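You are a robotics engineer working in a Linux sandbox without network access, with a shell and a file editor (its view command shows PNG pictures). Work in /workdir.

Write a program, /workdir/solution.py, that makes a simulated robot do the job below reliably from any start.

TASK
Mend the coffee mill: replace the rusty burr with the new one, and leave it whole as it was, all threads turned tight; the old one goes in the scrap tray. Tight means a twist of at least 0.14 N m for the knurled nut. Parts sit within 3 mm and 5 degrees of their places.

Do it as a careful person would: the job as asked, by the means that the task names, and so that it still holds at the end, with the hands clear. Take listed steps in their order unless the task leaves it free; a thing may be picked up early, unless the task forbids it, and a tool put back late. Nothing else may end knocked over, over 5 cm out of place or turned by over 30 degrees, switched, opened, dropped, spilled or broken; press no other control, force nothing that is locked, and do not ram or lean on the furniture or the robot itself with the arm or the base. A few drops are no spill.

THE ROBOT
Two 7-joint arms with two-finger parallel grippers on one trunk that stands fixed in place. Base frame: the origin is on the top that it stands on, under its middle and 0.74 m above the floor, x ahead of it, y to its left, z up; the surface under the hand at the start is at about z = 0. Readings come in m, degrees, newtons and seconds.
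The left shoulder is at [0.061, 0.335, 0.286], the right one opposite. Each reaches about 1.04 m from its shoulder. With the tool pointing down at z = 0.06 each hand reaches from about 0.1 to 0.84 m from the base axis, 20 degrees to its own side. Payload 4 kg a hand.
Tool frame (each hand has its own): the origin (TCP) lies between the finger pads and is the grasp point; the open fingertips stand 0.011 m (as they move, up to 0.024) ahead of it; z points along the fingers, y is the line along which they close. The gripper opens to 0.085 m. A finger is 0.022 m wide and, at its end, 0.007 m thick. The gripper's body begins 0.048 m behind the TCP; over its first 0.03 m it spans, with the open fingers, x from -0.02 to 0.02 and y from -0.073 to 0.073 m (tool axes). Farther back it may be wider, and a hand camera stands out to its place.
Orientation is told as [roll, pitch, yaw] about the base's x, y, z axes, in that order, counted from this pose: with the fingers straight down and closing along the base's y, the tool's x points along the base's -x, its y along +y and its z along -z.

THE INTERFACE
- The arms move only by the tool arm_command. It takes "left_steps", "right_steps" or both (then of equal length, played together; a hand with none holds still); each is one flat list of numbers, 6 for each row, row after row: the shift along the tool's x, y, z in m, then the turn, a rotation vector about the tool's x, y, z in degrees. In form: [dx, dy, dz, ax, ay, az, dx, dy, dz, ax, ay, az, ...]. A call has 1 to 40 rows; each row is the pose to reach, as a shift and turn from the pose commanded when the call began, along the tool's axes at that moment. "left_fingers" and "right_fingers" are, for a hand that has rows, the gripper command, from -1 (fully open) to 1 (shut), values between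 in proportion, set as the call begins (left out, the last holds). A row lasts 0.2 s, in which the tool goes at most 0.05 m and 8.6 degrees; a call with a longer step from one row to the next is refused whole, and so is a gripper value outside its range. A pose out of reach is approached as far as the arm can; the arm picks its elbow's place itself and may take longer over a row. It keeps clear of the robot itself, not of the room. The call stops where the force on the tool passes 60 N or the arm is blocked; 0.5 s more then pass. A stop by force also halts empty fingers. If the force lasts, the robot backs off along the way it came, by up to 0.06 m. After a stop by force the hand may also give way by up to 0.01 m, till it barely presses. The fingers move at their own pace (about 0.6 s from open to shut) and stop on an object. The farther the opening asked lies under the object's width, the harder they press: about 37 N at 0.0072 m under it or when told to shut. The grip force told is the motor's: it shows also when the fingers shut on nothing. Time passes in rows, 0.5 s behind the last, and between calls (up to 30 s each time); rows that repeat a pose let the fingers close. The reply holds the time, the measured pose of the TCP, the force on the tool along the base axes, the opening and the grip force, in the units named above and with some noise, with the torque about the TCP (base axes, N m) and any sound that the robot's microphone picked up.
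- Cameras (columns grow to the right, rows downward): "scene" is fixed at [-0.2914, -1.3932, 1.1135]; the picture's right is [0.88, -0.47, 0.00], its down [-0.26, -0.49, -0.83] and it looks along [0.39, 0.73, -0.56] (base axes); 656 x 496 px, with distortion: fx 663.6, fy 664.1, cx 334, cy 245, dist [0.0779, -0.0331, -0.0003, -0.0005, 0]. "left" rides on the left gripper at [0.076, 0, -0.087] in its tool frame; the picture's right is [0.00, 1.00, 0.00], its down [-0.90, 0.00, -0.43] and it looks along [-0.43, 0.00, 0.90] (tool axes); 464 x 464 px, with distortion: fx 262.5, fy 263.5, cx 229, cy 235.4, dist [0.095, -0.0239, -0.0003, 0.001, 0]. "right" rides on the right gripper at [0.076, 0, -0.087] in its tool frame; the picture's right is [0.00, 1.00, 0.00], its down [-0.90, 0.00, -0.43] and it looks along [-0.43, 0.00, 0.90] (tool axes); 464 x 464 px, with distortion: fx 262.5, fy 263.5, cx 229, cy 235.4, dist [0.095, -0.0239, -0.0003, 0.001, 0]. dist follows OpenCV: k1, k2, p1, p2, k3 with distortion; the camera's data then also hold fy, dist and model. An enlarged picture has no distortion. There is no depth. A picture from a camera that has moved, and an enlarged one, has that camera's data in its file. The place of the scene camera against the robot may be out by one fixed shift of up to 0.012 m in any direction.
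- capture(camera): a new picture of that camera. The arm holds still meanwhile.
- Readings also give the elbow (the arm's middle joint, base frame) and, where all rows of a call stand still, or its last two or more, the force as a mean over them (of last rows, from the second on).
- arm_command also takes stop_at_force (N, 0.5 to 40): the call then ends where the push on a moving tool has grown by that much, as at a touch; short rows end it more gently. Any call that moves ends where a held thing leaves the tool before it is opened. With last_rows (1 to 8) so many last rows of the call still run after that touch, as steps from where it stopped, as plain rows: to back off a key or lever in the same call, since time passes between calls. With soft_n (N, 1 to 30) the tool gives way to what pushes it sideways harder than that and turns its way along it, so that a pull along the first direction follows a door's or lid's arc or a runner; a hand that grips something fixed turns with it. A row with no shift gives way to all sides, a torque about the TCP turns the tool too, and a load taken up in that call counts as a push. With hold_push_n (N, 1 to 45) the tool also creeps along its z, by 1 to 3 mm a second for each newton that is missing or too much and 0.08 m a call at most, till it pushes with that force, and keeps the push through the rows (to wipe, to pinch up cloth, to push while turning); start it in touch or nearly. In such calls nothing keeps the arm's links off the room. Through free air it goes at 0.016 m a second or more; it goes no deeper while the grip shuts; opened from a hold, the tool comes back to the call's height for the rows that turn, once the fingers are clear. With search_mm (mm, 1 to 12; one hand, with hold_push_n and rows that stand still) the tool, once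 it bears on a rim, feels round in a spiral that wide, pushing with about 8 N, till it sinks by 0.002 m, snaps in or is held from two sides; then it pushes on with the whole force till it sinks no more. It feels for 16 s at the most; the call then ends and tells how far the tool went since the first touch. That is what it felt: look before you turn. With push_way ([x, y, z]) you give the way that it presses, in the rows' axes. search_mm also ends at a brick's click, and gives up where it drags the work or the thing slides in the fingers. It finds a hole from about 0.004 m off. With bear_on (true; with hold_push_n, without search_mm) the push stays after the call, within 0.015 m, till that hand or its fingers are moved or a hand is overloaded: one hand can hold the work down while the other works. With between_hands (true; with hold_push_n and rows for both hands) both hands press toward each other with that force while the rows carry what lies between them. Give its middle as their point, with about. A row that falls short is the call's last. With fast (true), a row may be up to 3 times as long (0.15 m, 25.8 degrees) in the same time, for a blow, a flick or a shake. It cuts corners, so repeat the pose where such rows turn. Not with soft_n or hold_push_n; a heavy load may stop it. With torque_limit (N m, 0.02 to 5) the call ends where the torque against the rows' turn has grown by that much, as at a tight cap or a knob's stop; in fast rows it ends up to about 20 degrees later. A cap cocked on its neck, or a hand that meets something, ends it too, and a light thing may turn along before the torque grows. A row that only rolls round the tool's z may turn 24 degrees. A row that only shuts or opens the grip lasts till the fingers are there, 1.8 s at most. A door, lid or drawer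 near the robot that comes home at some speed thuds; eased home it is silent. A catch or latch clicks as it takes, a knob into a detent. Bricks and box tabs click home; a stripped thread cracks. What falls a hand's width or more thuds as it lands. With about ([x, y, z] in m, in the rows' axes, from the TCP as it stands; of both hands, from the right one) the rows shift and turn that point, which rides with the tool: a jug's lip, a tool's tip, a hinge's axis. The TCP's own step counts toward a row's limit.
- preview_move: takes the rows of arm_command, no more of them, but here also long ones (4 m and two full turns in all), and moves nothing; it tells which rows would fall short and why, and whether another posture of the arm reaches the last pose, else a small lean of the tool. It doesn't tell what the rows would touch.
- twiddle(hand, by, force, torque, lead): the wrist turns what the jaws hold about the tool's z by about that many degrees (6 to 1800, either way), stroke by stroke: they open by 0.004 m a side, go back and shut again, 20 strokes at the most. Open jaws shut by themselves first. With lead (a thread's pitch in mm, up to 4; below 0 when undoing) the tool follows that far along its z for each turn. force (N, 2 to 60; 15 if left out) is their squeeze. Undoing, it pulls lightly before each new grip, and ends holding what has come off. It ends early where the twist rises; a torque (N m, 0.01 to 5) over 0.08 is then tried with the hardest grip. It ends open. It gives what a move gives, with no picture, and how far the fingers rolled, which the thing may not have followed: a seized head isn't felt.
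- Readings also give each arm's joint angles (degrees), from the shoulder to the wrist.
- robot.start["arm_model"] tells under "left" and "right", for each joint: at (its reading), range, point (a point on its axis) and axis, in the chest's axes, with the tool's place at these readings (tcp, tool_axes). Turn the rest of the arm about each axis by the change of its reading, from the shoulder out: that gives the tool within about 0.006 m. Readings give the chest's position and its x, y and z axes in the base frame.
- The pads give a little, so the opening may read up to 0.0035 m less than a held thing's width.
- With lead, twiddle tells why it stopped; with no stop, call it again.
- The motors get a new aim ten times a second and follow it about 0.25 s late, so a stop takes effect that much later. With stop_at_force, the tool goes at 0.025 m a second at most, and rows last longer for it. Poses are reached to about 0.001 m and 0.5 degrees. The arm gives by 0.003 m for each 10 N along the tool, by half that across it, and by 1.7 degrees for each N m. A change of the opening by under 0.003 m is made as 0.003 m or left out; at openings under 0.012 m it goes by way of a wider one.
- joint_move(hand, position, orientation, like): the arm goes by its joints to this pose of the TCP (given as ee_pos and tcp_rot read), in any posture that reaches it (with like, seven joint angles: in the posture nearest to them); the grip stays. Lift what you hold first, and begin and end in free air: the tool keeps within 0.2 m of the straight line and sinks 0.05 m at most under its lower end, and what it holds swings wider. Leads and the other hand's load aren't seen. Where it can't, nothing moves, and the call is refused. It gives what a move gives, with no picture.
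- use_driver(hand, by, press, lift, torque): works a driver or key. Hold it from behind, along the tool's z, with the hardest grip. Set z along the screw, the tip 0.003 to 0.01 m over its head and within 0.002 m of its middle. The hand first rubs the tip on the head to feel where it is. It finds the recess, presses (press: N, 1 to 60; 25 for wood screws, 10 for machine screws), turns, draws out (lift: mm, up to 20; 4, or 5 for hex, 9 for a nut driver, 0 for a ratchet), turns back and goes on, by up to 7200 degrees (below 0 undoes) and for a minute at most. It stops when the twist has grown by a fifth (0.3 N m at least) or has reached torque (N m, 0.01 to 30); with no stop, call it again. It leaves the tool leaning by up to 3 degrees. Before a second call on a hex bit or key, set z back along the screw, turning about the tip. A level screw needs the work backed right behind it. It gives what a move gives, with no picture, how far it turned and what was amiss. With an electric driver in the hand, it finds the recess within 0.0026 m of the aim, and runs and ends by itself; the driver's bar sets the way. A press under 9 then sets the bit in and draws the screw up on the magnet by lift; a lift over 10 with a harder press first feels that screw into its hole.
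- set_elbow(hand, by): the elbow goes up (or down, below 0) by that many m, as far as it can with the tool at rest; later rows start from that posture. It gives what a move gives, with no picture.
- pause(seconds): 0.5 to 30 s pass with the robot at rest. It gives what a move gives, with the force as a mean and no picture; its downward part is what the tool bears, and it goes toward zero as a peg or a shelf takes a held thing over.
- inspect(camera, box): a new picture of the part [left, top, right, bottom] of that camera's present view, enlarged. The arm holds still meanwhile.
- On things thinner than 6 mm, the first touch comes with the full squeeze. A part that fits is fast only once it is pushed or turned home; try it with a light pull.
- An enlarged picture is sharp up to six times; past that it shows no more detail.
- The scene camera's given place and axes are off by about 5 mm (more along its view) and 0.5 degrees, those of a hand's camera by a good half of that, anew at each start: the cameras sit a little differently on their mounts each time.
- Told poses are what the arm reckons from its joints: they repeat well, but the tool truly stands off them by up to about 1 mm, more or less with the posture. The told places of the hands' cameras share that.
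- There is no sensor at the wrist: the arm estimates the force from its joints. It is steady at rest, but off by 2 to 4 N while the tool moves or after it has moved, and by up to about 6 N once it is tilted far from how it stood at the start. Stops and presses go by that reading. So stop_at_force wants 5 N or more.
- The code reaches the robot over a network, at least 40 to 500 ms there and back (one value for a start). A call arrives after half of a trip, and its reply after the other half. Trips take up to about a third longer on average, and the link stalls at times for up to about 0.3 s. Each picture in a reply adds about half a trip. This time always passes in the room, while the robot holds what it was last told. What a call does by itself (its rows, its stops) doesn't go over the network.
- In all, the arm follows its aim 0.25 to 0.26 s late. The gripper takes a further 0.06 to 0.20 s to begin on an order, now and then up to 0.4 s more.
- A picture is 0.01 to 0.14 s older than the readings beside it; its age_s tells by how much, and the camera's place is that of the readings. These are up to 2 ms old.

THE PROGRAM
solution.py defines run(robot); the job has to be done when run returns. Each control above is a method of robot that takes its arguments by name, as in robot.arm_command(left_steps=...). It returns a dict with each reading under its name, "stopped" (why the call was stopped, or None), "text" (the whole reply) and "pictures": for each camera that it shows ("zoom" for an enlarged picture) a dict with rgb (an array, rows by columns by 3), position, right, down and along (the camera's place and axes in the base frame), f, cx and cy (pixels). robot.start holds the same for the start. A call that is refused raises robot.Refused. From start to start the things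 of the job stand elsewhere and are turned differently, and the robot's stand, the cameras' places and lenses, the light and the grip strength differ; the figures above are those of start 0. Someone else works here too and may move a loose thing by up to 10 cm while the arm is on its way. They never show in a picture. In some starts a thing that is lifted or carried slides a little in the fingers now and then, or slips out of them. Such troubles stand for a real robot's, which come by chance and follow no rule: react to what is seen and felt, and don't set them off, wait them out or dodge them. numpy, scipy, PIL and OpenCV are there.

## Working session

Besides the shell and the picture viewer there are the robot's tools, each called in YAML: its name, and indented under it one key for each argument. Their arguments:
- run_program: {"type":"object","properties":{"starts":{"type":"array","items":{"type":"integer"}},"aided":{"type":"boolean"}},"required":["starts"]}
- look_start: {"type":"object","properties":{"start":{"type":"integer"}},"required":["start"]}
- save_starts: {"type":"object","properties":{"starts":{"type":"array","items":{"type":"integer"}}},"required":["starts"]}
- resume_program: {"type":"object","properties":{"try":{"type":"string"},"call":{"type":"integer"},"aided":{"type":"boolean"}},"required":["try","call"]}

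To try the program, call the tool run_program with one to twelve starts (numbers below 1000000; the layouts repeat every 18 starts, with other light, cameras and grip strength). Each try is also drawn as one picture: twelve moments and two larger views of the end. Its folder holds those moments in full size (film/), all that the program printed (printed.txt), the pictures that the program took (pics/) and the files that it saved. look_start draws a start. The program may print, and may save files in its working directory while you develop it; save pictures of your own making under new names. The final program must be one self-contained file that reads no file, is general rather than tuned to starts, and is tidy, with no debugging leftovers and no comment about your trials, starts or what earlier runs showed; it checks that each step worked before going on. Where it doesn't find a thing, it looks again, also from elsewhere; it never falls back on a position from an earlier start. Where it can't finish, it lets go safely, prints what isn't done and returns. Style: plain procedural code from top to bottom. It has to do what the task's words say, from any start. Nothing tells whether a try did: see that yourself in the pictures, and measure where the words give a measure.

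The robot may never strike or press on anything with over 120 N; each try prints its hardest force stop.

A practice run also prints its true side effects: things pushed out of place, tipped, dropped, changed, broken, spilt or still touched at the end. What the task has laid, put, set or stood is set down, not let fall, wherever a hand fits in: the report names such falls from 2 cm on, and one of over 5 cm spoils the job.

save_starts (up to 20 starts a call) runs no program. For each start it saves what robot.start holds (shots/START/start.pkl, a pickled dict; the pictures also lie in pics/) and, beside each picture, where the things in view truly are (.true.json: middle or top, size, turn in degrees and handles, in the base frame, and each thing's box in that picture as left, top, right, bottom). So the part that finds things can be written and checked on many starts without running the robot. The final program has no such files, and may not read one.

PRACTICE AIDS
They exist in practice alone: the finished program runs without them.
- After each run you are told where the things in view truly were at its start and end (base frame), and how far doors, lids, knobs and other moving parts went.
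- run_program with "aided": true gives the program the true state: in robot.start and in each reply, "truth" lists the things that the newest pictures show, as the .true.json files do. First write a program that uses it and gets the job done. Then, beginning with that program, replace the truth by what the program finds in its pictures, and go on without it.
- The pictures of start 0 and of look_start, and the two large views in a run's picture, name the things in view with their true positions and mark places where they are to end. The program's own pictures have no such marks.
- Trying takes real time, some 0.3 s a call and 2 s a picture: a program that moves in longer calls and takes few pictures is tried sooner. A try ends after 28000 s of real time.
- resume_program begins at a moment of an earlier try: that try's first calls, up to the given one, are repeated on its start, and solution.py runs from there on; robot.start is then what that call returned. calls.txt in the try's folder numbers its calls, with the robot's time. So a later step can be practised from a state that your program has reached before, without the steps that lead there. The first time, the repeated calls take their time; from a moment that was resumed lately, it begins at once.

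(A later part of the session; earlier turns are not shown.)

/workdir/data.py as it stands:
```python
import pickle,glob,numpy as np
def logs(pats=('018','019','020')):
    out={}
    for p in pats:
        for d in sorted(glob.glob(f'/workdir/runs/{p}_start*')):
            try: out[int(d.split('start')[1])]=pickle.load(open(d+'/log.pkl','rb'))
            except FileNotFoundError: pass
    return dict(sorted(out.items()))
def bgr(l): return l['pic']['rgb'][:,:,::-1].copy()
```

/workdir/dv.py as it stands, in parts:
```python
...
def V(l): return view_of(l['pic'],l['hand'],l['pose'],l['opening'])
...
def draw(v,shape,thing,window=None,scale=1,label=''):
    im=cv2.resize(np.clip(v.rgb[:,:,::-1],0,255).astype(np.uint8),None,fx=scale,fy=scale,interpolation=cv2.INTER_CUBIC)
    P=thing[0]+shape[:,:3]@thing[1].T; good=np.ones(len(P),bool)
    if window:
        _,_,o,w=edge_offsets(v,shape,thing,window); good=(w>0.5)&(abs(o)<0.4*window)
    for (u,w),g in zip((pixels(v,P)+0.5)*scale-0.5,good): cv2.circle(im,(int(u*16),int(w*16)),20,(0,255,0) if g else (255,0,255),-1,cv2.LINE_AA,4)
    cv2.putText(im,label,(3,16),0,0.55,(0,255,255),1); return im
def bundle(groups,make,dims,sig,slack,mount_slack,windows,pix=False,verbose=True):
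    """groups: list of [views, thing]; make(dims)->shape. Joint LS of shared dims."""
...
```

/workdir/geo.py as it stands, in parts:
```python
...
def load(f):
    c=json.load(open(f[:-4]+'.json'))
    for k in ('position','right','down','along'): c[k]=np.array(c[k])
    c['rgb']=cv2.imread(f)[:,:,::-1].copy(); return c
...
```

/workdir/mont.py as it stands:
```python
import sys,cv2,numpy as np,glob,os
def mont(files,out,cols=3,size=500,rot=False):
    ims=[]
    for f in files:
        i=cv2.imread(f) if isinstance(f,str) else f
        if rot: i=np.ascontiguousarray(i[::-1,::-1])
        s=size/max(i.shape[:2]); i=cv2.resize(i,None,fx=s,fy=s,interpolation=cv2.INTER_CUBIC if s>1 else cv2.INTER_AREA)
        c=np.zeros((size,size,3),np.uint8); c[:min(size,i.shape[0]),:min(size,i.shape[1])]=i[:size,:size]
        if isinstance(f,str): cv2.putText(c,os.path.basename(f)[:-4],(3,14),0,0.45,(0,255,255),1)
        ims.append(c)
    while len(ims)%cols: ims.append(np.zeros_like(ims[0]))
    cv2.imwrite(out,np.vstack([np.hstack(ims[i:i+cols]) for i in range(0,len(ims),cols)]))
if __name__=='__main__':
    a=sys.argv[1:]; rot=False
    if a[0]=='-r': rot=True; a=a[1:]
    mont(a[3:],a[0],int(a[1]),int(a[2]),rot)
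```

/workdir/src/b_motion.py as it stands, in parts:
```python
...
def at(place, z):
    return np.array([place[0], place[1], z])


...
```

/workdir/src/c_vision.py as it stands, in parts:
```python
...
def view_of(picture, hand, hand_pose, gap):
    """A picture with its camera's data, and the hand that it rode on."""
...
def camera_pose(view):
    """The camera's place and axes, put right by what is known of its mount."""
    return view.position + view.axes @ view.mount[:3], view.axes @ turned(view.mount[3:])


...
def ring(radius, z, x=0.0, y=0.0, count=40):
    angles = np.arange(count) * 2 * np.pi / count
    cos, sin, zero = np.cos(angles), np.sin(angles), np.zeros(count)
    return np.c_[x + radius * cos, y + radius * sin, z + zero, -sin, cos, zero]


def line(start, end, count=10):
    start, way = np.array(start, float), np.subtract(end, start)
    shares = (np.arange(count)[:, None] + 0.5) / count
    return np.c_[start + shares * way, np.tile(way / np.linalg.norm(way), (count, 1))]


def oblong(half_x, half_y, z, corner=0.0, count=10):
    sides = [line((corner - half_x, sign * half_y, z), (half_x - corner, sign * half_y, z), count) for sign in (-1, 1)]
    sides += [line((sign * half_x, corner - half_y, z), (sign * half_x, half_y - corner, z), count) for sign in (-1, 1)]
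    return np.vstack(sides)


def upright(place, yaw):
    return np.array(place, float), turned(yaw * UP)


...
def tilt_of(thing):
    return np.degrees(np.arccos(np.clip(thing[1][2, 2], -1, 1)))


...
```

View /workdir/my/fit.png

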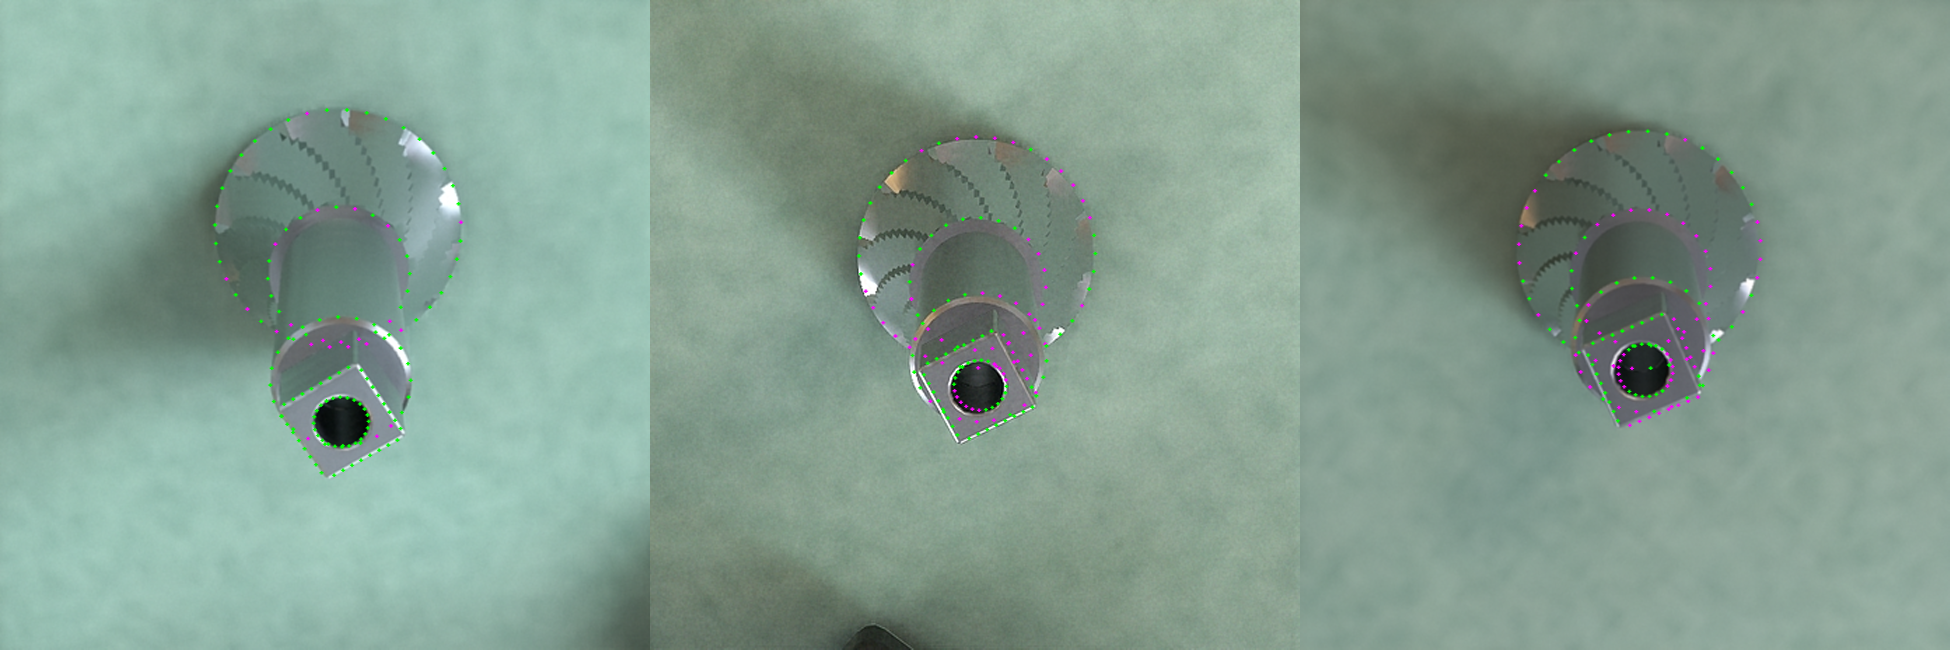

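```bash
cd /workdir && grep -n -i "crank" runs/009_start0/printed.txt | cut -c1-260 | tail -12; cat > t3.py <<'E'
from dv import *
import json
L=logs(); cal=pickle.load(open('my/cal.pkl','rb')); ims=[]
def P(name):
    f=glob.glob(f'runs/0*_start0/pics/{name}.png'); f=[x for x in f if x[5:8] in('009','010','011')][0]
    j=json.load(open(f[:-4]+'.json')); j['rgb']=cv2.imread(f)[:,:,::-1]; v=view_of(j,'right',None,0); v.mount=cal[0][1]; return v
def hit(v,u,w,z):
    C,A=camera_pose(v); d=A@np.r_[(np.array([u,w])-v.middle)/v.focal,1]; return C+d*(z-C[2])/d[2]
if __name__=='__main__':
    def nut(d): return np.vstack([ring(d['o'],d['oz'],count=40),ring(d['i'],d['oz'],count=40),ring(d['b'],0,count=40)])
    dims=dict(o=0.0135,oz=0.011,i=0.012,b=0.014)
    v=P('080_zoom'); G=[[[v],upright(at(hit(v,247,232,0.011),0),0)]]
    d=bundle(G,nut,dims,dict(),[0.02,0.02,1e-5,0.01,0.01,0.01],None,[0.001,0.0006,0.0004,0.0004]); ims.append(draw(v,nut(d),G[0][1],0.0004,1.4))
    def crank(d): return np.vstack([oblong(d['h'],d['h'],d['z'],0.0005,10),oblong(d['q'],d['q'],d['z'],0.0005,6),oblong(d['h'],d['h'],0,0.0005,6)]+[line((0.013,s*d['w'],d['az']),(0.07,s*d['w'],d['az']),20) for s in(-1,1)])
    dims=dict(h=0.012,z=0.012,q=0.0064,w=0.008,az=0.011)
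    G=[]
    for n,u,w in (('101_zoom',247,232),('245_zoom',249,250)):
        v=P(n); p=hit(v,u,w,0.012); e=hit(v,u,w+100,0.012)-p
        G.append([[v],upright(at(p,0),np.degrees(np.arctan2(e[1],e[0])))])
    d=bundle(G,crank,dims,dict(),[0.02,0.02,1e-5,0.01,5,10],None,[0.001,0.0006,0.0004,0.0004])
    for g in G: ims.append(draw(g[0][0],crank(d),g[1],0.0004,1.4)); print(tilt_of(g[1]))
    def tray(d): return oblong(d['x'],d['y'],d['z'],0.012,16)
    G=[]
    for s in L:
        T=L[s]['T']['handmill scrap']; vs=[V(l) for l in L[s]['log'] if l['tag']=='tray']; vs[0].mount=cal[s][1]; G.append([vs,upright(at(T['top'],0),T['yaw'])])
    print(T)
    d=bundle(G,tray,dict(x=0.0625,y=0.055,z=0.028),dict(z=1e-5,x=0.01,y=0.01),[0.02,0.02,1e-5,0.01,0.01,10],None,[0.006,0.003,0.002,0.002])
    for g in G[0],G[5],G[12]: ims.append(draw(g[0][0],tray(d),g[1],0.002,1.4))
    mont.mont(ims,'my/fit.png',3,600)
E
python t3.py
```

```text
25:   TRUTH mill [0.306, -0.002, 0.103] y-112.0 t0 [0.0, 0.206] | nut [0.31, -0.159, 0.009] y-67.0 t0 [0.0, 0.018] | crank [0.266, -0.28, 0.019] y-110.0 t0 [0.0, 0.038] | hopper [0.306, -0.002, 0.144] y-112.0 t0 [0.113, 0.176] | burr [0.306, -0.002, 0.154] y-1
27:   TRUTH mill [0.306, -0.002, 0.103] y-112.0 t0 [0.0, 0.206] | nut [0.31, -0.159, 0.009] y-67.0 t0 [0.0, 0.018] | crank [0.266, -0.28, 0.019] y-110.0 t0 [0.0, 0.038] | hopper [0.306, -0.002, 0.144] y-112.0 t0 [0.113, 0.176] | burr [0.306, -0.002, 0.154] y-1
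29:   TRUTH mill [0.306, -0.002, 0.103] y-112.0 t0 [0.0, 0.206] | nut [0.31, -0.159, 0.009] y-67.0 t0 [0.0, 0.018] | crank [0.266, -0.28, 0.019] y-110.0 t0 [0.0, 0.038] | hopper [0.305, -0.002, 0.145] y-112.0 t1 [0.112, 0.177] | burr [0.306, -0.002, 0.154] y-1
31:   TRUTH mill [0.306, -0.002, 0.103] y-112.0 t0 [0.0, 0.206] | nut [0.31, -0.159, 0.009] y-67.0 t0 [0.0, 0.018] | crank [0.266, -0.28, 0.019] y-110.0 t0 [0.0, 0.038] | hopper [0.306, -0.002, 0.156] y-112.0 t1 [0.123, 0.188] | burr [0.306, -0.002, 0.154] y-1
33:   TRUTH mill [0.306, -0.002, 0.103] y-112.0 t0 [0.0, 0.206] | nut [0.31, -0.159, 0.009] y-67.0 t0 [0.0, 0.018] | crank [0.266, -0.28, 0.019] y-110.0 t0 [0.0, 0.038] | hopper [0.305, -0.002, 0.255] y-112.0 t1 [0.223, 0.288] | burr [0.306, -0.002, 0.154] y-1
34:   TRUTH mill [0.306, -0.002, 0.103] y-112.0 t0 [0.0, 0.206] | nut [0.31, -0.159, 0.009] y-67.0 t0 [0.0, 0.018] | crank [0.266, -0.28, 0.019] y-110.0 t0 [0.0, 0.038] | hopper [0.32, 0.135, 0.254] y-109.0 t2 [0.22, 0.287] | burr [0.306, -0.002, 0.154] y-110.
37:   TRUTH mill [0.306, -0.002, 0.103] y-112.0 t0 [0.0, 0.206] | nut [0.31, -0.159, 0.009] y-67.0 t0 [0.0, 0.018] | crank [0.266, -0.28, 0.019] y-110.0 t0 [0.0, 0.038] | hopper [0.32, 0.135, 0.032] y-104.0 t2 [-0.001, 0.066] | burr [0.306, -0.002, 0.154] y-11
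38:   TRUTH mill [0.306, -0.002, 0.103] y-112.0 t0 [0.0, 0.206] | nut [0.31, -0.159, 0.009] y-67.0 t0 [0.0, 0.018] | crank [0.266, -0.28, 0.019] y-110.0 t0 [0.0, 0.038] | hopper [0.32, 0.135, 0.031] y-104.0 t0 [0.0, 0.063] | burr [0.306, -0.002, 0.154] y-110.0
40:   TRUTH mill [0.306, -0.002, 0.103] y-112.0 t0 [0.0, 0.206] | nut [0.31, -0.159, 0.009] y-67.0 t0 [0.0, 0.018] | crank [0.266, -0.28, 0.019] y-110.0 t0 [0.0, 0.038] | hopper [0.32, 0.135, 0.031] y-104.0 t0 [0.0, 0.063] | burr [0.306, -0.002, 0.154] y-110.0
43:   TRUTH mill [0.306, -0.002, 0.103] y-112.0 t0 [0.0, 0.206] | nut [0.31, -0.159, 0.009] y-67.0 t0 [0.0, 0.018] | crank [0.266, -0.28, 0.019] y-110.0 t0 [0.0, 0.038] | hopper [0.32, 0.135, 0.031] y-104.0 t0 [0.0, 0.063] | burr [0.306, -0.002, 0.154] y-110.0
45:   TRUTH mill [0.306, -0.002, 0.103] y-112.0 t0 [0.0, 0.206] | nut [0.31, -0.159, 0.009] y-67.0 t0 [0.0, 0.018] | crank [0.266, -0.28, 0.019] y-110.0 t0 [0.0, 0.038] | hopper [0.32, 0.135, 0.031] y-104.0 t0 [0.0, 0.063] | burr [0.306, -0.002, 0.184] y-110.0
47:   TRUTH mill [0.306, -0.002, 0.103] y-112.0 t0 [0.0, 0.206] | nut [0.31, -0.159, 0.009] y-67.0 t0 [0.0, 0.018] | crank [0.266, -0.28, 0.019] y-110.0 t0 [0.0, 0.038] | hopper [0.32, 0.135, 0.031] y-104.0 t0 [0.0, 0.063] | burr [0.306, -0.003, 0.264] y-110.0
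0.001 q 0.846 duv [0. 0.] {'o': 13.36, 'oz': 11.17, 'i': 11.94, 'b': 14.02}
0.0006 q 0.804 duv [0. 0.] {'o': 13.29, 'oz': 11.13, 'i': 11.94, 'b': 14.04}
0.0004 q 0.787 duv [0. 0.] {'o': 13.28, 'oz': 11.08, 'i': 11.94, 'b': 14.06}
0.0004 q 0.787 duv [0. 0.] {'o': 13.28, 'oz': 11.05, 'i': 11.94, 'b': 14.07}
0.001 q 0.598 duv [0. 0.] {'h': 11.9, 'z': 11.63, 'q': 6.27, 'w': 8.23, 'az': 11.05}
0.0006 q 0.645 duv [0. 0.] {'h': 11.86, 'z': 11.69, 'q': 6.26, 'w': 8.36, 'az': 11.04}
0.0004 q 0.648 duv [0. 0.] {'h': 11.84, 'z': 11.79, 'q': 6.26, 'w': 8.38, 'az': 11.02}
0.0004 q 0.652 duv [0. 0.] {'h': 11.83, 'z': 11.82, 'q': 6.26, 'w': 8.38, 'az': 11.02}
0.5406047210166474
0.05263121116049116
{'name': 'handmill scrap', 'top': [0.79, -0.03, 0.004], 'size': [0.119, 0.104], 'yaw': -10.0}
0.006 q 1.0 duv [0. 0.] {'x': 61.72, 'y': 54.15, 'z': 28.0}
0.003 q 0.997 duv [0. 0.] {'x': 61.71, 'y': 54.12, 'z': 28.0}
0.002 q 0.977 duv [0. 0.] {'x': 61.71, 'y': 54.14, 'z': 28.0}
0.002 q 0.977 duv [0. 0.] {'x': 61.71, 'y': 54.14, 'z': 28.0}
```

View /workdir/my/fit.png

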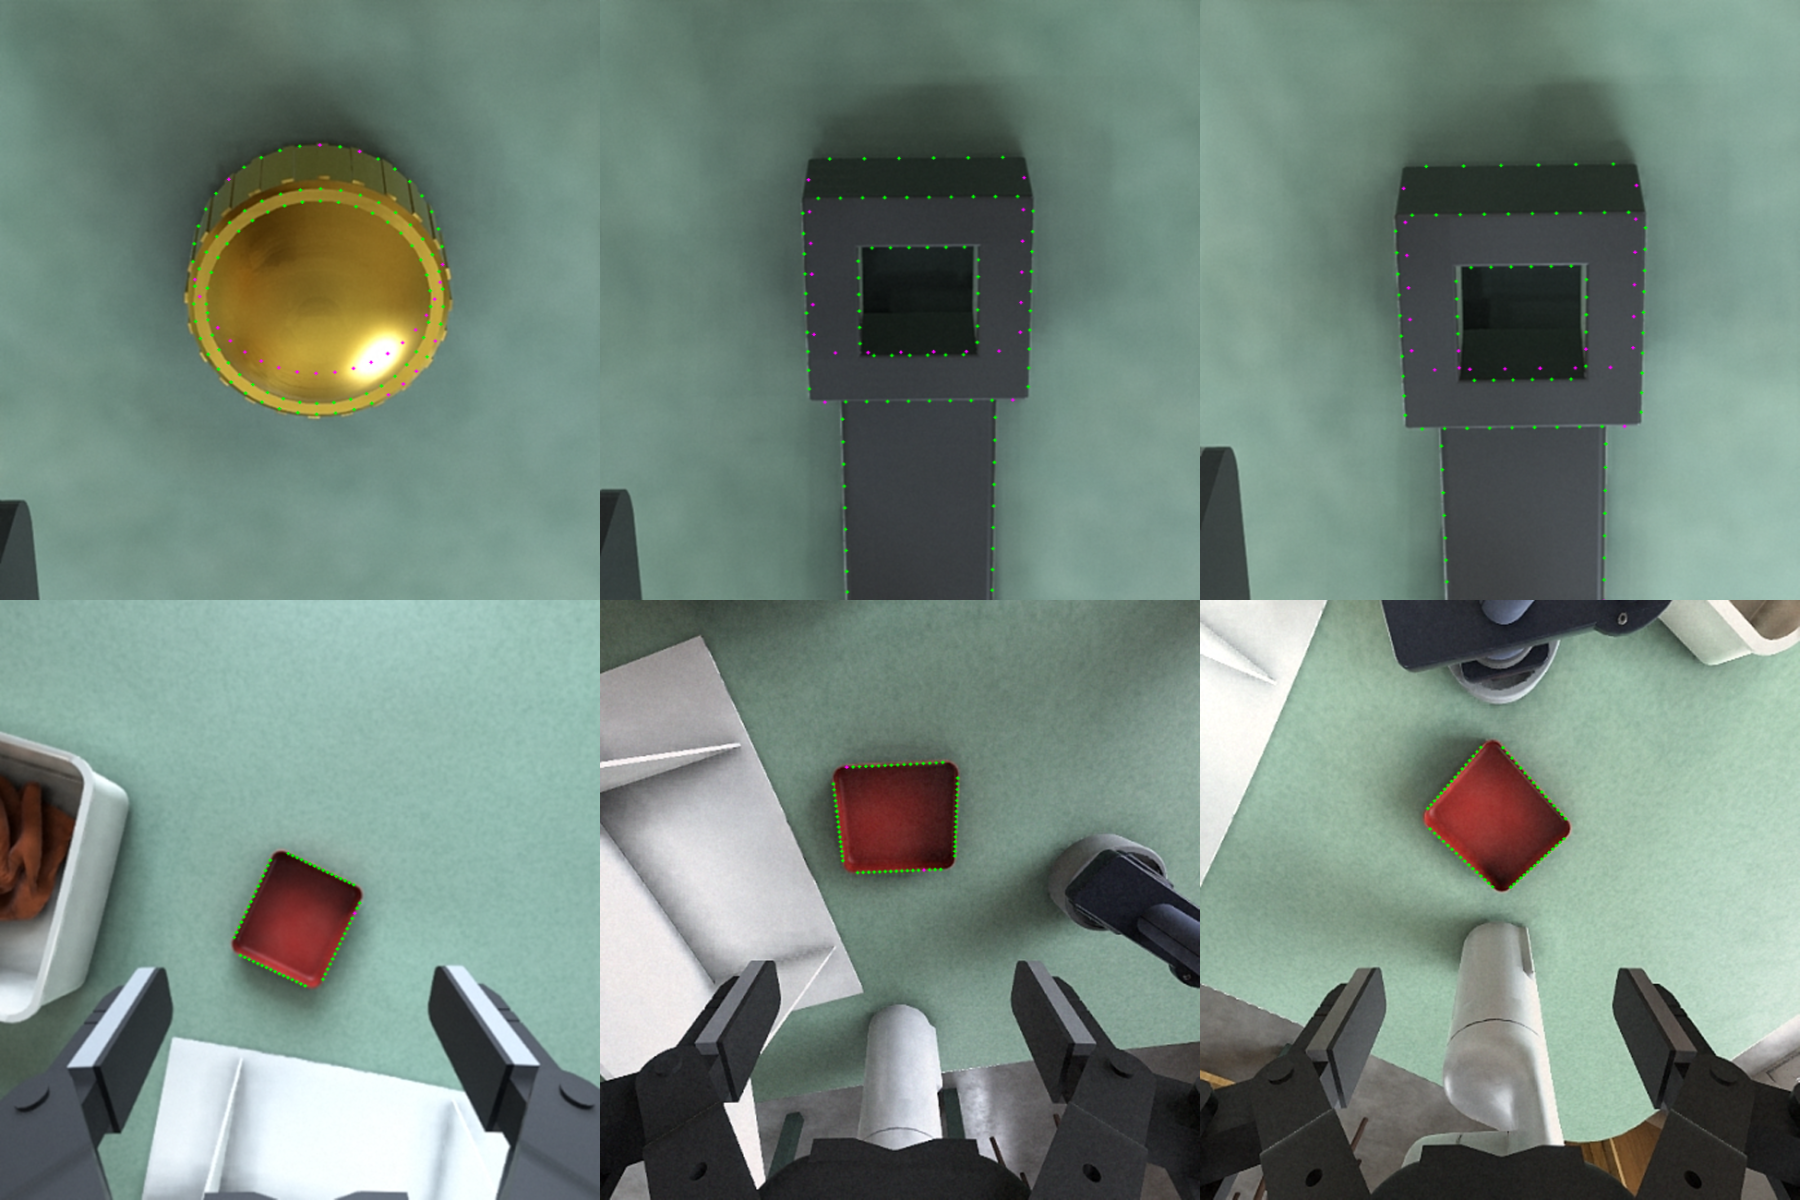

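```bash
cd /workdir && for r in 002 003 008 009; do echo == $r; cut -c1-230 runs/${r}_start0/printed.txt | grep -v TRUTH | head -32; done | head -120; grep -l twiddle runs/*/solution.py
```

```text
== 002
[{'name': 'coffee mill', 'centre': [0.306, -0.002, 0.103], 'size': [0.136, 0.136, 0.206], 'yaw': -112.0, 'tilt': 0, 'foot_top_z': [0.0, 0.206]}, {'name': 'grounds drawer', 'centre': [0.289, 0.004, 0.044], 'size': [0.088, 0.124, 0.
3.10 times; it has an f, cx and cy of its own
{'position': array([ 0.2788, -0.1275,  0.4907]), 'right': array([-8.0e-04,  1.0e+00,  1.8e-03]), 'down': array([ 9.031e-01, -1.000e-04,  4.294e-01]), 'along': array([ 0.4294,  0.0018, -0.9031]), 'f': 814.8, 'cx': 675.9, 'cy': 202.
t: 1.6
left_ee_pos: [0.342, 0.1583, 0.4295]
left_tcp_rot: [-0.1, 0.1, 0.1]
left_contact_force: [0.0, -0.1, -0.1]
left_wrist_torque: [0.0, -0.04, 0.0]
left_opening: 0.0852
left_finger_force: 0.1
left_joint angles: [12.2, 3.2, -20.2, 81.0, 1.0, 96.1, 147.6]
left_elbow: [0.0819, 0.331, 0.706]
right_ee_pos: [0.3789, -0.2406, 0.3412]
right_tcp_rot: [0.2, -18.2, 0.1]
right_contact_force: [0.5, 0.2, -0.5]
right_wrist_torque: [-0.01, -0.01, -0.22]
right_opening: 0.0852
right_finger_force: 0.1
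right_joint angles: [2.2, -9.4, -15.6, 111.0, 3.2, 60.6, 161.1]
right_elbow: [-0.01, -0.338, 0.7009]
right joints allow a turn about the tool's z of: [360.0, -20.0]
chest position: [0.0, 0.0002, 0.2856]
chest axes: [[1.0, 0.0, 0.0], [0.0, 1.0, 0.0], [0.0, 0.0, 1.0]] dict_keys([])
[ 0.36317246 -0.24        0.33682686] [  0.         -37.28882706   0.        ]
 left t 6.7 pos [0.3069, -0.0012, 0.3012] rot [0.0, 0.1, 0.2] F [1.3, 0.3, 1.4] T [-0.16, 0.18, -0.01] open 0.0852 0.0 J [31.6, 17.6, -29.1, 89.1, 8.6, 75.7, 118.1] stop None
 left t 9.4 pos [0.2002, 0.1539, 0.2993] rot [-0.1, 0.0, 0.1] F [0.2, -0.3, -0.5] T [-0.05, -0.07, 0.1] open 0.0852 0.1 J [20.4, -11.1, -24.2, 116.6, -4.8, 73.5, 137.1] stop None
 left t 11.1 pos [0.2007, 0.1549, 0.1293] rot [0.1, 0.0, -0.3] F [0.1, -0.7, 0.6] T [-0.02, 0.03, 0.09] open 0.0852 0.0 J [25.5, 9.3, -28.5, 138.9, 8.2, 33.2, 119.8] stop None
 left t 13.3 pos [0.2492, 0.2004, 0.3299] rot [-0.3, -0.2, -0.3] F [0.2, 1.3, -0.8] T [-0.32, 0.06, -0.07] open 0.0852 0.0 J [13.0, -11.3, -16.2, 111.5, -3.3, 79.0, 152.0] stop None
[0.306      0.08736945 0.244322  ] [  0.         -36.01770073 -90.        ]
== 003
 left t 7.3 pos [0.3058, 0.2001, 0.3996] rot [-0.2, 0.0, -90.1] F [-0.9, -0.7, 0.9] T [0.06, -0.19, 0.02] open 0.0852 0.1 J [-25.6, 48.7, -129.1, 92.9, 40.3, 116.0, 175.3] stop None
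[0.306      0.05460165 0.21531241] [  0.         -51.49650621 -90.        ]
 left t 11.2 pos [0.3053, 0.1335, 0.4123] rot [7.1, -84.4, -96.8] F [-1.2, -1.0, -1.8] T [-0.01, -0.39, -0.07] open 0.0852 0.1 J [-40.3, 104.8, -155.6, 132.3, 64.3, 62.7, 169.7] stop stopped in row 12 (left hand): the arm was bloc
 left t 13.1 pos [0.3016, 0.131, 0.3954] rot [18.2, -83.6, -108.0] F [-1.9, 0.4, 0.2] T [0.23, -0.31, 0.05] open 0.0852 0.2 J [-44.6, 105.0, -149.7, 134.0, 63.2, 58.0, 174.4] stop stopped in row 2 (left hand): the arm was blocked 
[0.3036 0.2245 0.3286]
 left t 14.7 pos [0.3036, 0.1303, 0.4011] rot [33.7, -86.9, -123.1] F [-0.1, 0.0, -1.1] T [-0.06, -0.34, -0.24] open 0.0852 0.1 J [-44.4, 107.5, -149.5, 135.0, 65.0, 55.7, 174.3] stop stopped in row 1 (left hand): the arm was bloc
 left t 17.9 pos [0.304, 0.0071, 0.3534] rot [1.5, -6.6, -111.0] F [0.1, -0.5, 0.6] T [0.02, -0.08, -0.02] open 0.0852 0.0 J [11.3, 63.0, -126.7, 86.8, 61.8, 117.4, 175.4] stop None
 left t 19.5 pos [0.3062, -0.0014, 0.2501] rot [-0.1, 0.1, -111.8] F [0.5, 1.6, 0.8] T [-0.31, -0.06, 0.12] open 0.0852 0.0 J [12.8, 68.4, -113.9, 95.0, 64.6, 110.1, 174.7] stop None
t: 19.5
left_ee_pos: [0.3062, -0.0014, 0.2501]
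left_tcp_rot: [-0.1, 0.1, -111.8]
left_contact_force: [0.5, 1.6, 0.8]
left_mean force: [0.51, 1.24, 0.39]
left_wrist_torque: [-0.31, -0.06, 0.12]
left_opening: 0.0852
left_finger_force: 0.0
left_joint angles: [12.8, 68.4, -113.9, 95.0, 64.6, 110.1, 174.7]
left_elbow: [0.442, 0.2578, 0.4461]
right_ee_pos: [0.2999, -0.2999, 0.4503]
right_tcp_rot: [0.0, 0.0, 0.0]
right_contact_force: [0.6, -0.2, -1.8]
right_mean force: [0.59, -0.15, -1.81]
right_wrist_torque: [0.16, 0.09, -0.01]
right_opening: 0.0852
right_finger_force: 0.1
right_joint angles: [-3.5, -9.1, -8.0, 88.2, -1.3, 100.8, 175.4]
right_elbow: [-0.007, -0.3311, 0.7007]
left joints allow a turn about the tool's z of: [0.0, -360.0]
chest position: [0.0, 0.0002, 0.2856]
chest axes: [[1.0, 0.0, 0.0], [0.0, 1.0, 0.0], [0.0, 0.0, 1.0]]
hardest press of base, trunk or arm so far: 55 N
stops so far: 3
== 008
 right t 3.4 pos [0.3053, -0.0024, 0.3297] rot [0.1, 0.0, -16.4] F [-0.3, -1.3, -0.3] T [0.22, -0.12, -0.07] open 0.0852 0.1 J [30.5, 16.1, -30.2, 85.7, 8.1, 80.3, 102.6] stop None
 right t 6.2 pos [0.3065, -0.0015, 0.3002] rot [-0.2, 0.0, -126.3] F [0.6, -1.2, 0.3] T [-0.06, 0.07, -0.11] open 0.0852 0.0 J [92.2, 19.3, 54.5, 91.8, -16.3, 77.2, 18.2] stop None
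 right t 9.1 pos [0.3068, -0.0026, 0.2702] rot [-0.2, 0.1, 123.7] F [-0.7, -1.5, 0.5] T [0.26, -0.11, 0.06] open 0.0852 0.0 J [105.4, 43.4, 96.1, 96.4, -43.1, 89.3, -62.8] stop None
cmd [0. 0. 0.] meas [ 0.1  0.1 -0.3]
cmd [0.3 0.  0. ] meas [ 0.1  0.1 -0.2]
cmd [0.6 0.  0. ] meas [ 0.4  1.  -0.1]
cmd [0.9 0.  0. ] meas [ 0.2  0.6 -0.1]
cmd [0.6 0.  0. ] meas [ 0.2  0.6 -0.1]
cmd [0.3 0.  0. ] meas [ 0.2  0.6 -0.1]
cmd [-0.  0.  0.] meas [ 0.2  0.6 -0.1]
cmd [-0.3  0.   0. ] meas [-0.6  1.2 -0.2]
cmd [-0.3  0.5  0. ] meas [-0.5  1.1 -0.1]
cmd [-0.3  1.   0. ] meas [-0.5  1.1 -0.2]
cmd [-0.3  0.5  0. ] meas [-0.5  1.1 -0.2]
cmd [-0.3  0.   0. ] meas [-0.5  1.1 -0.2]
cmd [-0.3  0.   1. ] meas [-0.6  1.3  1.2]
cmd [-0.3  0.   2. ] meas [-0.6  1.2  2. ]
cmd [-0.3  0.   1. ] meas [-0.5  1.1  1. ]
cmd [-0.3  0.   0. ] meas [-0.6  1.1  0.1]
 right t 25.6 pos [0.3054, -0.0023, 0.2216] rot [0.2, -0.1, 103.3] F [-0.7, -0.6, 0.8] T [0.1, -0.08, -0.13] open 0.0404 0.0 J [104.0, 49.8, 96.4, 102.1, -49.6, 87.2, -77.4] stop None
undo right t 31.0 pos [0.3064, -0.0025, 0.2219] rot [0.1, -0.2, 3.2] F [3.0, -2.7, -0.4] T [0.2, -0.23, 0.04] open 0.0272 34.3 J [6.2, 51.4, -90.8, 99.0, 51.8, 85.0, 79.5] stop None
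back right t 35.4 pos [0.3046, -0.0003, 0.2242] rot [-0.1, -0.2, 103.4] F [-0.5, 0.4, 0.2] T [-0.01, -0.07, -0.22] open 0.0404 0.1 J [104.5, 50.0, 97.0, 101.9, -49.7, 87.6, -77.5] stop None
undo right t 40.4 pos [0.3078, -0.0024, 0.224] rot [0.2, -0.4, 3.8] F [0.8, -4.0, -0.1] T [0.09, -0.18, -0.15] open 0.028 36.6 J [6.1, 51.2, -91.0, 98.8, 51.9, 85.1, 80.1] stop None
back right t 45.5 pos [0.3064, -0.0023, 0.2232] rot [-0.1, -0.1, 103.5] F [-0.9, -0.6, 0.4] T [0.14, -0.17, -0.09] open 0.04 0.0 J [104.2, 49.9, 96.8, 102.1, -49.6, 87.3, -77.0] stop None
undo right t 50.2 pos [0.3062, -0.0024, 0.2237] rot [0.3, -0.2, 4.0] F [-5.5, 0.8, -0.8] T [-0.09, -0.01, -0.15] open 0.0276 35.9 J [6.0, 51.4, -91.3, 99.0, 51.8, 85.2, 80.1] stop None
back right t 55.3 pos [0.3057, -0.0015, 0.2236] rot [-0.1, -0.1, 103.4] F [-0.4, -0.7, -0.4] T [0.19, -0.08, -0.15] open 0.04 0.0 J [104.3, 49.9, 96.8, 101.9, -49.6, 87.4, -77.4] stop None
undo right t 60.1 pos [0.3065, -0.0027, 0.2242] rot [0.3, 0.0, 4.0] F [-4.0, 0.0, -0.1] T [0.02, -0.14, -0.14] open 0.0272 36.4 J [5.9, 51.6, -91.5, 98.8, 51.8, 85.4, 80.2] stop None
back right t 64.6 pos [0.3059, -0.002, 0.2249] rot [-0.1, -0.3, 103.3] F [0.0, 0.3, 0.4] T [-0.03, -0.02, -0.19] open 0.0404 0.1 J [104.3, 49.6, 96.9, 102.0, -49.6, 87.3, -77.4] stop None
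undo right t 69.6 pos [0.3066, -0.0027, 0.2254] rot [0.2, 0.0, 3.9] F [-3.1, -0.5, 0.5] T [0.08, 0.27, -0.08] open 0.0276 35.9 J [6.0, 51.5, -91.5, 98.6, 51.7, 85.6, 80.2] stop None
back right t 74.2 pos [0.3059, -0.0019, 0.2251] rot [-0.1, 0.1, 103.4] F [0.4, -0.7, -0.2] T [0.05, 0.1, 0.02] open 0.04 0.0 J [104.3, 49.8, 96.8, 101.7, -49.3, 87.5, -77.6] stop None
undo right t 79.0 pos [0.3065, -0.0027, 0.2259] rot [0.2, 0.0, 3.7] F [-2.5, 1.3, 0.1] T [0.02, 0.06, -0.13] open 0.028 36.0 J [6.0, 51.3, -91.4, 98.5, 51.6, 85.5, 80.2] stop None
back right t 83.5 pos [0.3066, -0.0018, 0.2261] rot [-0.1, -0.1, 103.2] F [0.3, 0.2, 0.0] T [0.04, 0.14, 0.08] open 0.04 0.0 J [104.1, 49.8, 97.0, 101.6, -49.5, 87.8, -77.6] stop None
== 009
 right t 114.2 pos [0.3104, -0.1603, 0.279] rot [0.2, -0.1, -124.6] F [1.7, 0.9, -1.0] T [-0.1, 0.3, -0.19] open 0.028 36.3 J [-35.9, 14.3, -82.8, 108.9, 15.4, 69.9, 3.3] stop None
elbow right t 115.3 pos [0.3107, -0.1604, 0.28] rot [0.2, -0.1, -124.6] F [0.9, -0.4, -0.7] T [0.28, 0.07, -0.2] open 0.028 36.1 J [-34.3, 11.1, -77.8, 108.9, 11.9, 69.2, 7.8] stop None
       [0.1161, -0.3809, 0.7001]
above right t 117.3 pos [0.3094, -0.159, 0.0315] rot [0.0, 0.0, -124.7] F [0.2, -0.1, -0.2] T [0.11, 0.1, -0.02] open 0.028 35.8 J [8.6, 37.3, -34.9, 132.4, 53.9, 25.4, -33.5] stop None
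touch right t 118.9 pos [0.3097, -0.1596, 0.0262] rot [0.1, 0.0, -125.2] F [-0.3, 0.0, 3.2] T [0.07, -0.05, 0.11] open 0.028 36.4 J [9.7, 37.9, -33.2, 132.6, 55.3, 24.2, -35.1] stop None
 right t 124.9 pos [0.3064, -0.0019, 0.2596] rot [-0.1, -0.3, -110.2] F [0.7, -1.4, -0.2] T [0.27, 0.04, -0.16] open 0.0448 0.1 J [11.1, 29.7, -64.0, 94.2, 27.4, 74.0, -10.2] stop None
 right t 126.5 pos [0.3054, -0.0027, 0.2077] rot [-0.1, 0.1, -109.9] F [1.3, -0.6, 2.0] T [0.29, 0.16, 0.01] open 0.0448 0.0 J [12.8, 32.4, -60.8, 100.6, 30.8, 65.5, -13.0] stop None
 right t 127.7 pos [0.3055, -0.0028, 0.2077] rot [-0.1, 0.1, -109.9] F [1.2, -0.6, 2.0] T [0.24, 0.13, 0.0] open 0.024 36.6 J [12.8, 32.4, -60.8, 100.6, 30.8, 65.5, -13.0] stop None
 right t 129.6 pos [0.3059, -0.0021, 0.2485] rot [-0.1, 0.3, -109.9] F [-1.0, -0.9, -3.7] T [0.2, -0.12, -0.07] open 0.024 37.6 J [10.8, 30.0, -63.8, 96.2, 28.1, 71.6, -10.6] stop None
above right t 134.6 pos [0.2801, -0.24, 0.0312] rot [0.0, -0.6, -110.4] F [1.4, -1.7, 2.3] T [0.1, 0.21, -0.05] open 0.024 36.9 J [-5.3, 35.7, -37.8, 143.5, 71.9, 22.5, -27.9] stop None
touch right t 136.2 pos [0.2801, -0.2398, 0.0247] rot [0.1, -0.3, -109.9] F [0.5, -0.1, 3.7] T [-0.1, 0.18, -0.08] open 0.024 36.4 J [-3.4, 36.5, -35.1, 144.1, 77.1, 20.8, -32.2] stop None
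[[ 0.59262131  0.78931094  0.16058713]
 [ 0.80548121 -0.58072426 -0.11814969]
 [ 0.          0.19936793 -0.9799247 ]]
 right t 143.3 pos [0.3055, -0.0022, 0.259] rot [-0.2, -0.2, -126.1] F [-1.7, -0.5, 1.2] T [0.34, -0.25, 0.0] open 0.0244 0.0 J [12.3, 28.0, -60.7, 94.5, 25.1, 72.7, -23.9] stop None
 right t 146.2 pos [0.2643, 0.0273, 0.1852] rot [11.4, -0.1, -126.2] F [0.8, 0.8, 0.9] T [-0.1, 0.05, -0.13] open 0.0244 0.1 J [35.0, 32.6, -50.2, 100.9, 37.7, 68.0, -45.7] stop None
 right t 147.6 pos [0.2643, 0.0273, 0.1853] rot [11.3, -0.1, -126.2] F [-0.1, 0.9, 0.8] T [-0.03, 0.01, -0.14] open 0.0056 35.6 J [34.8, 32.6, -50.3, 100.9, 37.6, 68.0, -45.6] stop None
 right t 149.2 pos [0.265, 0.0273, 0.1963] rot [11.3, 0.0, -126.2] F [0.2, -0.3, -2.5] T [0.18, 0.09, -0.12] open 0.0056 35.5 J [34.4, 31.7, -50.7, 99.9, 36.6, 69.3, -44.4] stop None
 right t 151.0 pos [0.265, 0.0275, 0.2961] rot [11.3, 0.0, -126.3] F [1.1, -0.3, -2.4] T [0.05, 0.07, -0.06] open 0.0056 35.2 J [31.8, 25.5, -54.5, 88.3, 30.4, 83.7, -36.3] stop None
above right t 154.8 pos [0.2793, 0.1652, 0.0775] rot [11.4, 0.4, -126.3] F [1.4, 0.4, -2.4] T [0.0, 0.31, -0.08] open 0.0044 34.3 J [50.5, 54.9, -42.6, 79.6, 48.1, 69.0, -50.3] stop None
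touch right t 156.4 pos [0.2788, 0.1658, 0.0741] rot [11.5, -0.1, -126.3] F [-0.2, -0.6, 2.6] T [-0.05, -0.01, 0.01] open 0.0044 33.9 J [50.8, 55.5, -42.4, 79.1, 48.0, 69.3, -50.1] stop None
 right t 163.7 pos [0.3055, -0.0026, 0.2603] rot [-0.3, 0.0, -112.3] F [0.2, -0.6, -0.1] T [0.26, 0.02, 0.06] open 0.04 0.1 J [10.3, 29.7, -64.9, 94.5, 27.6, 73.8, -12.5] stop None
 right t 165.5 pos [0.3065, -0.0014, 0.1775] rot [0.2, 0.1, -111.8] F [-0.3, -0.5, 1.4] T [0.11, 0.04, 0.07] open 0.04 0.1 J [14.6, 34.8, -58.6, 103.4, 33.9, 61.3, -17.6] stop None
runs/003_start0/solution.py
runs/005_start5/solution.py
runs/015_start0/solution.py
```

```bash
cd /workdir && sed -n '/^def run/,$p' runs/008_start0/solution.py; sed -n '/^def run/,$p' runs/015_start0/solution.py; sed -n '/^def run/,$p' runs/013_start0/solution.py
```

```text
def run(robot):
    S['robot']=robot; note(robot.start)
    T=truth(); h='right'
    M=np.array(T['coffee mill']['centre']); M[2]=0; my=T['coffee mill']['yaw']
    mv('left',[0.25,0.5,0.45],Ry(az('left',[0.25,0.5])+40),fast=True,turn=20,step=0.08)
    a=az(h,M)
    for r_,z in ((290,0.33),(180,0.30),(70,0.27)):
        mv(h,M+[0,0,z],Ry(a+r_),fast=True,turn=20,hold=1); show(h); c=cap(h); zoom_at(h,M+[0,0,0.16],100,c)
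    p0=pose(h)[0]; tot=np.zeros(3)
    for d in [(0,0,0),(.3,0,0),(.3,0,0),(.3,0,0),(-.3,0,0),(-.3,0,0),(-.3,0,0),(-.3,0,0),(0,.5,0),(0,.5,0),(0,-.5,0),(0,-.5,0),(0,0,1),(0,0,1),(0,0,-1),(0,0,-1)]:
        rel(h,[list(np.array(d)/1000)+[0,0,0]]); tot+=d
        print('cmd',tot.round(1),'meas',(pose(h)[1].T@(pose(h)[0]-p0)*1000).round(1))
    mv(h,M+[0,0,0.24],Ry(a+50),fingers=0.040); 
    z=0.2215
    mv(h,M+[0,0,z],Ry(a+50),hold=1); show(h)
    for i in range(9):
        roll(h,-260,dz=-0.00072,wait=3,fingers=0.020); show(h,'undo'); z=min(z+0.00072,0.2275)
        if i==8: break
        p,R=pose(h); d=R.T@(M+[0,0,z]-p)
        rel(h,[Z,Z]+[[0,0,0,0,0,260*j/11] for j in range(1,12)],fingers=0.040); show(h,'back')
        if i%3==0: cap(h)
    cap(h)
    rel(h,[[0,0,-0.002*i,0,0,0] for i in (1,2,3,4,5,6,7)],stop_at_force=8); show(h); cap(h)
def run(robot):
    S['robot']=robot; note(robot.start)
    h='right'; M=V(0.306,-0.002,0); my=-112; by=-120
    show(h)
    for i in range(3):
        r=note(robot.twiddle(hand=h,by=200,torque=0.17,lead=1,force=40)); show(h,'tw'); extra(r); cap(h)
    r=note(robot.twiddle(hand=h,by=60,torque=0.4,lead=1,force=40)); show(h,'tw'); extra(r); cap(h)
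    mv(h,M+[0,0,0.2215],Ry(az(h,M)+280)); rel(h,[Z],fingers=0.0)
    Ts=[]
    for i in range(24):
        r=rel(h,[[0,0,0,0,0,3]]); Ts.append(r['right_wrist_torque'][2])
    print(r['t'],Ts,np.mean(Ts)); cap(h)
    Ts=[]
    for i in range(16):
        r=rel(h,[[0,0,0,0,0,8]]); Ts.append(r['right_wrist_torque'][2])
    print(r['t'],Ts,np.mean(Ts)); cap(h)
    rel(h,[Z],fingers=0.04)
    Ts=[]
    for i in range(16):
        r=rel(h,[[0,0,0,0,0,-8]]); Ts.append(r['right_wrist_torque'][2])
    print(r['t'],Ts,np.mean(Ts)); cap(h)
    Ts=[]
    for i in range(16):
        r=rel(h,[[0,0,0,0,0,8]]); Ts.append(r['right_wrist_torque'][2])
    print(r['t'],Ts,np.mean(Ts)); cap(h)
def run(robot):
    S['robot']=robot; note(robot.start)
    h='right'; M=V(0.306,-0.002,0); my=-112; by=-120
    R=pose(h)[1]
    for i in range(8):
        z=max(0.2215,0.2255-0.00072*i)
        mv(h,M+[0,0,z],Ry(split(pose(h)[1])[0]))
        r=roll(h,240,dz=0.00067,wait=3,fingers=0.02,torque_limit=0.3); show(h,'on'); extra(r); cap(h)
        if r['stopped']: print(r['text']); break
        roll(h,-240,wait=2,fingers=0.04); show(h,'back')
```

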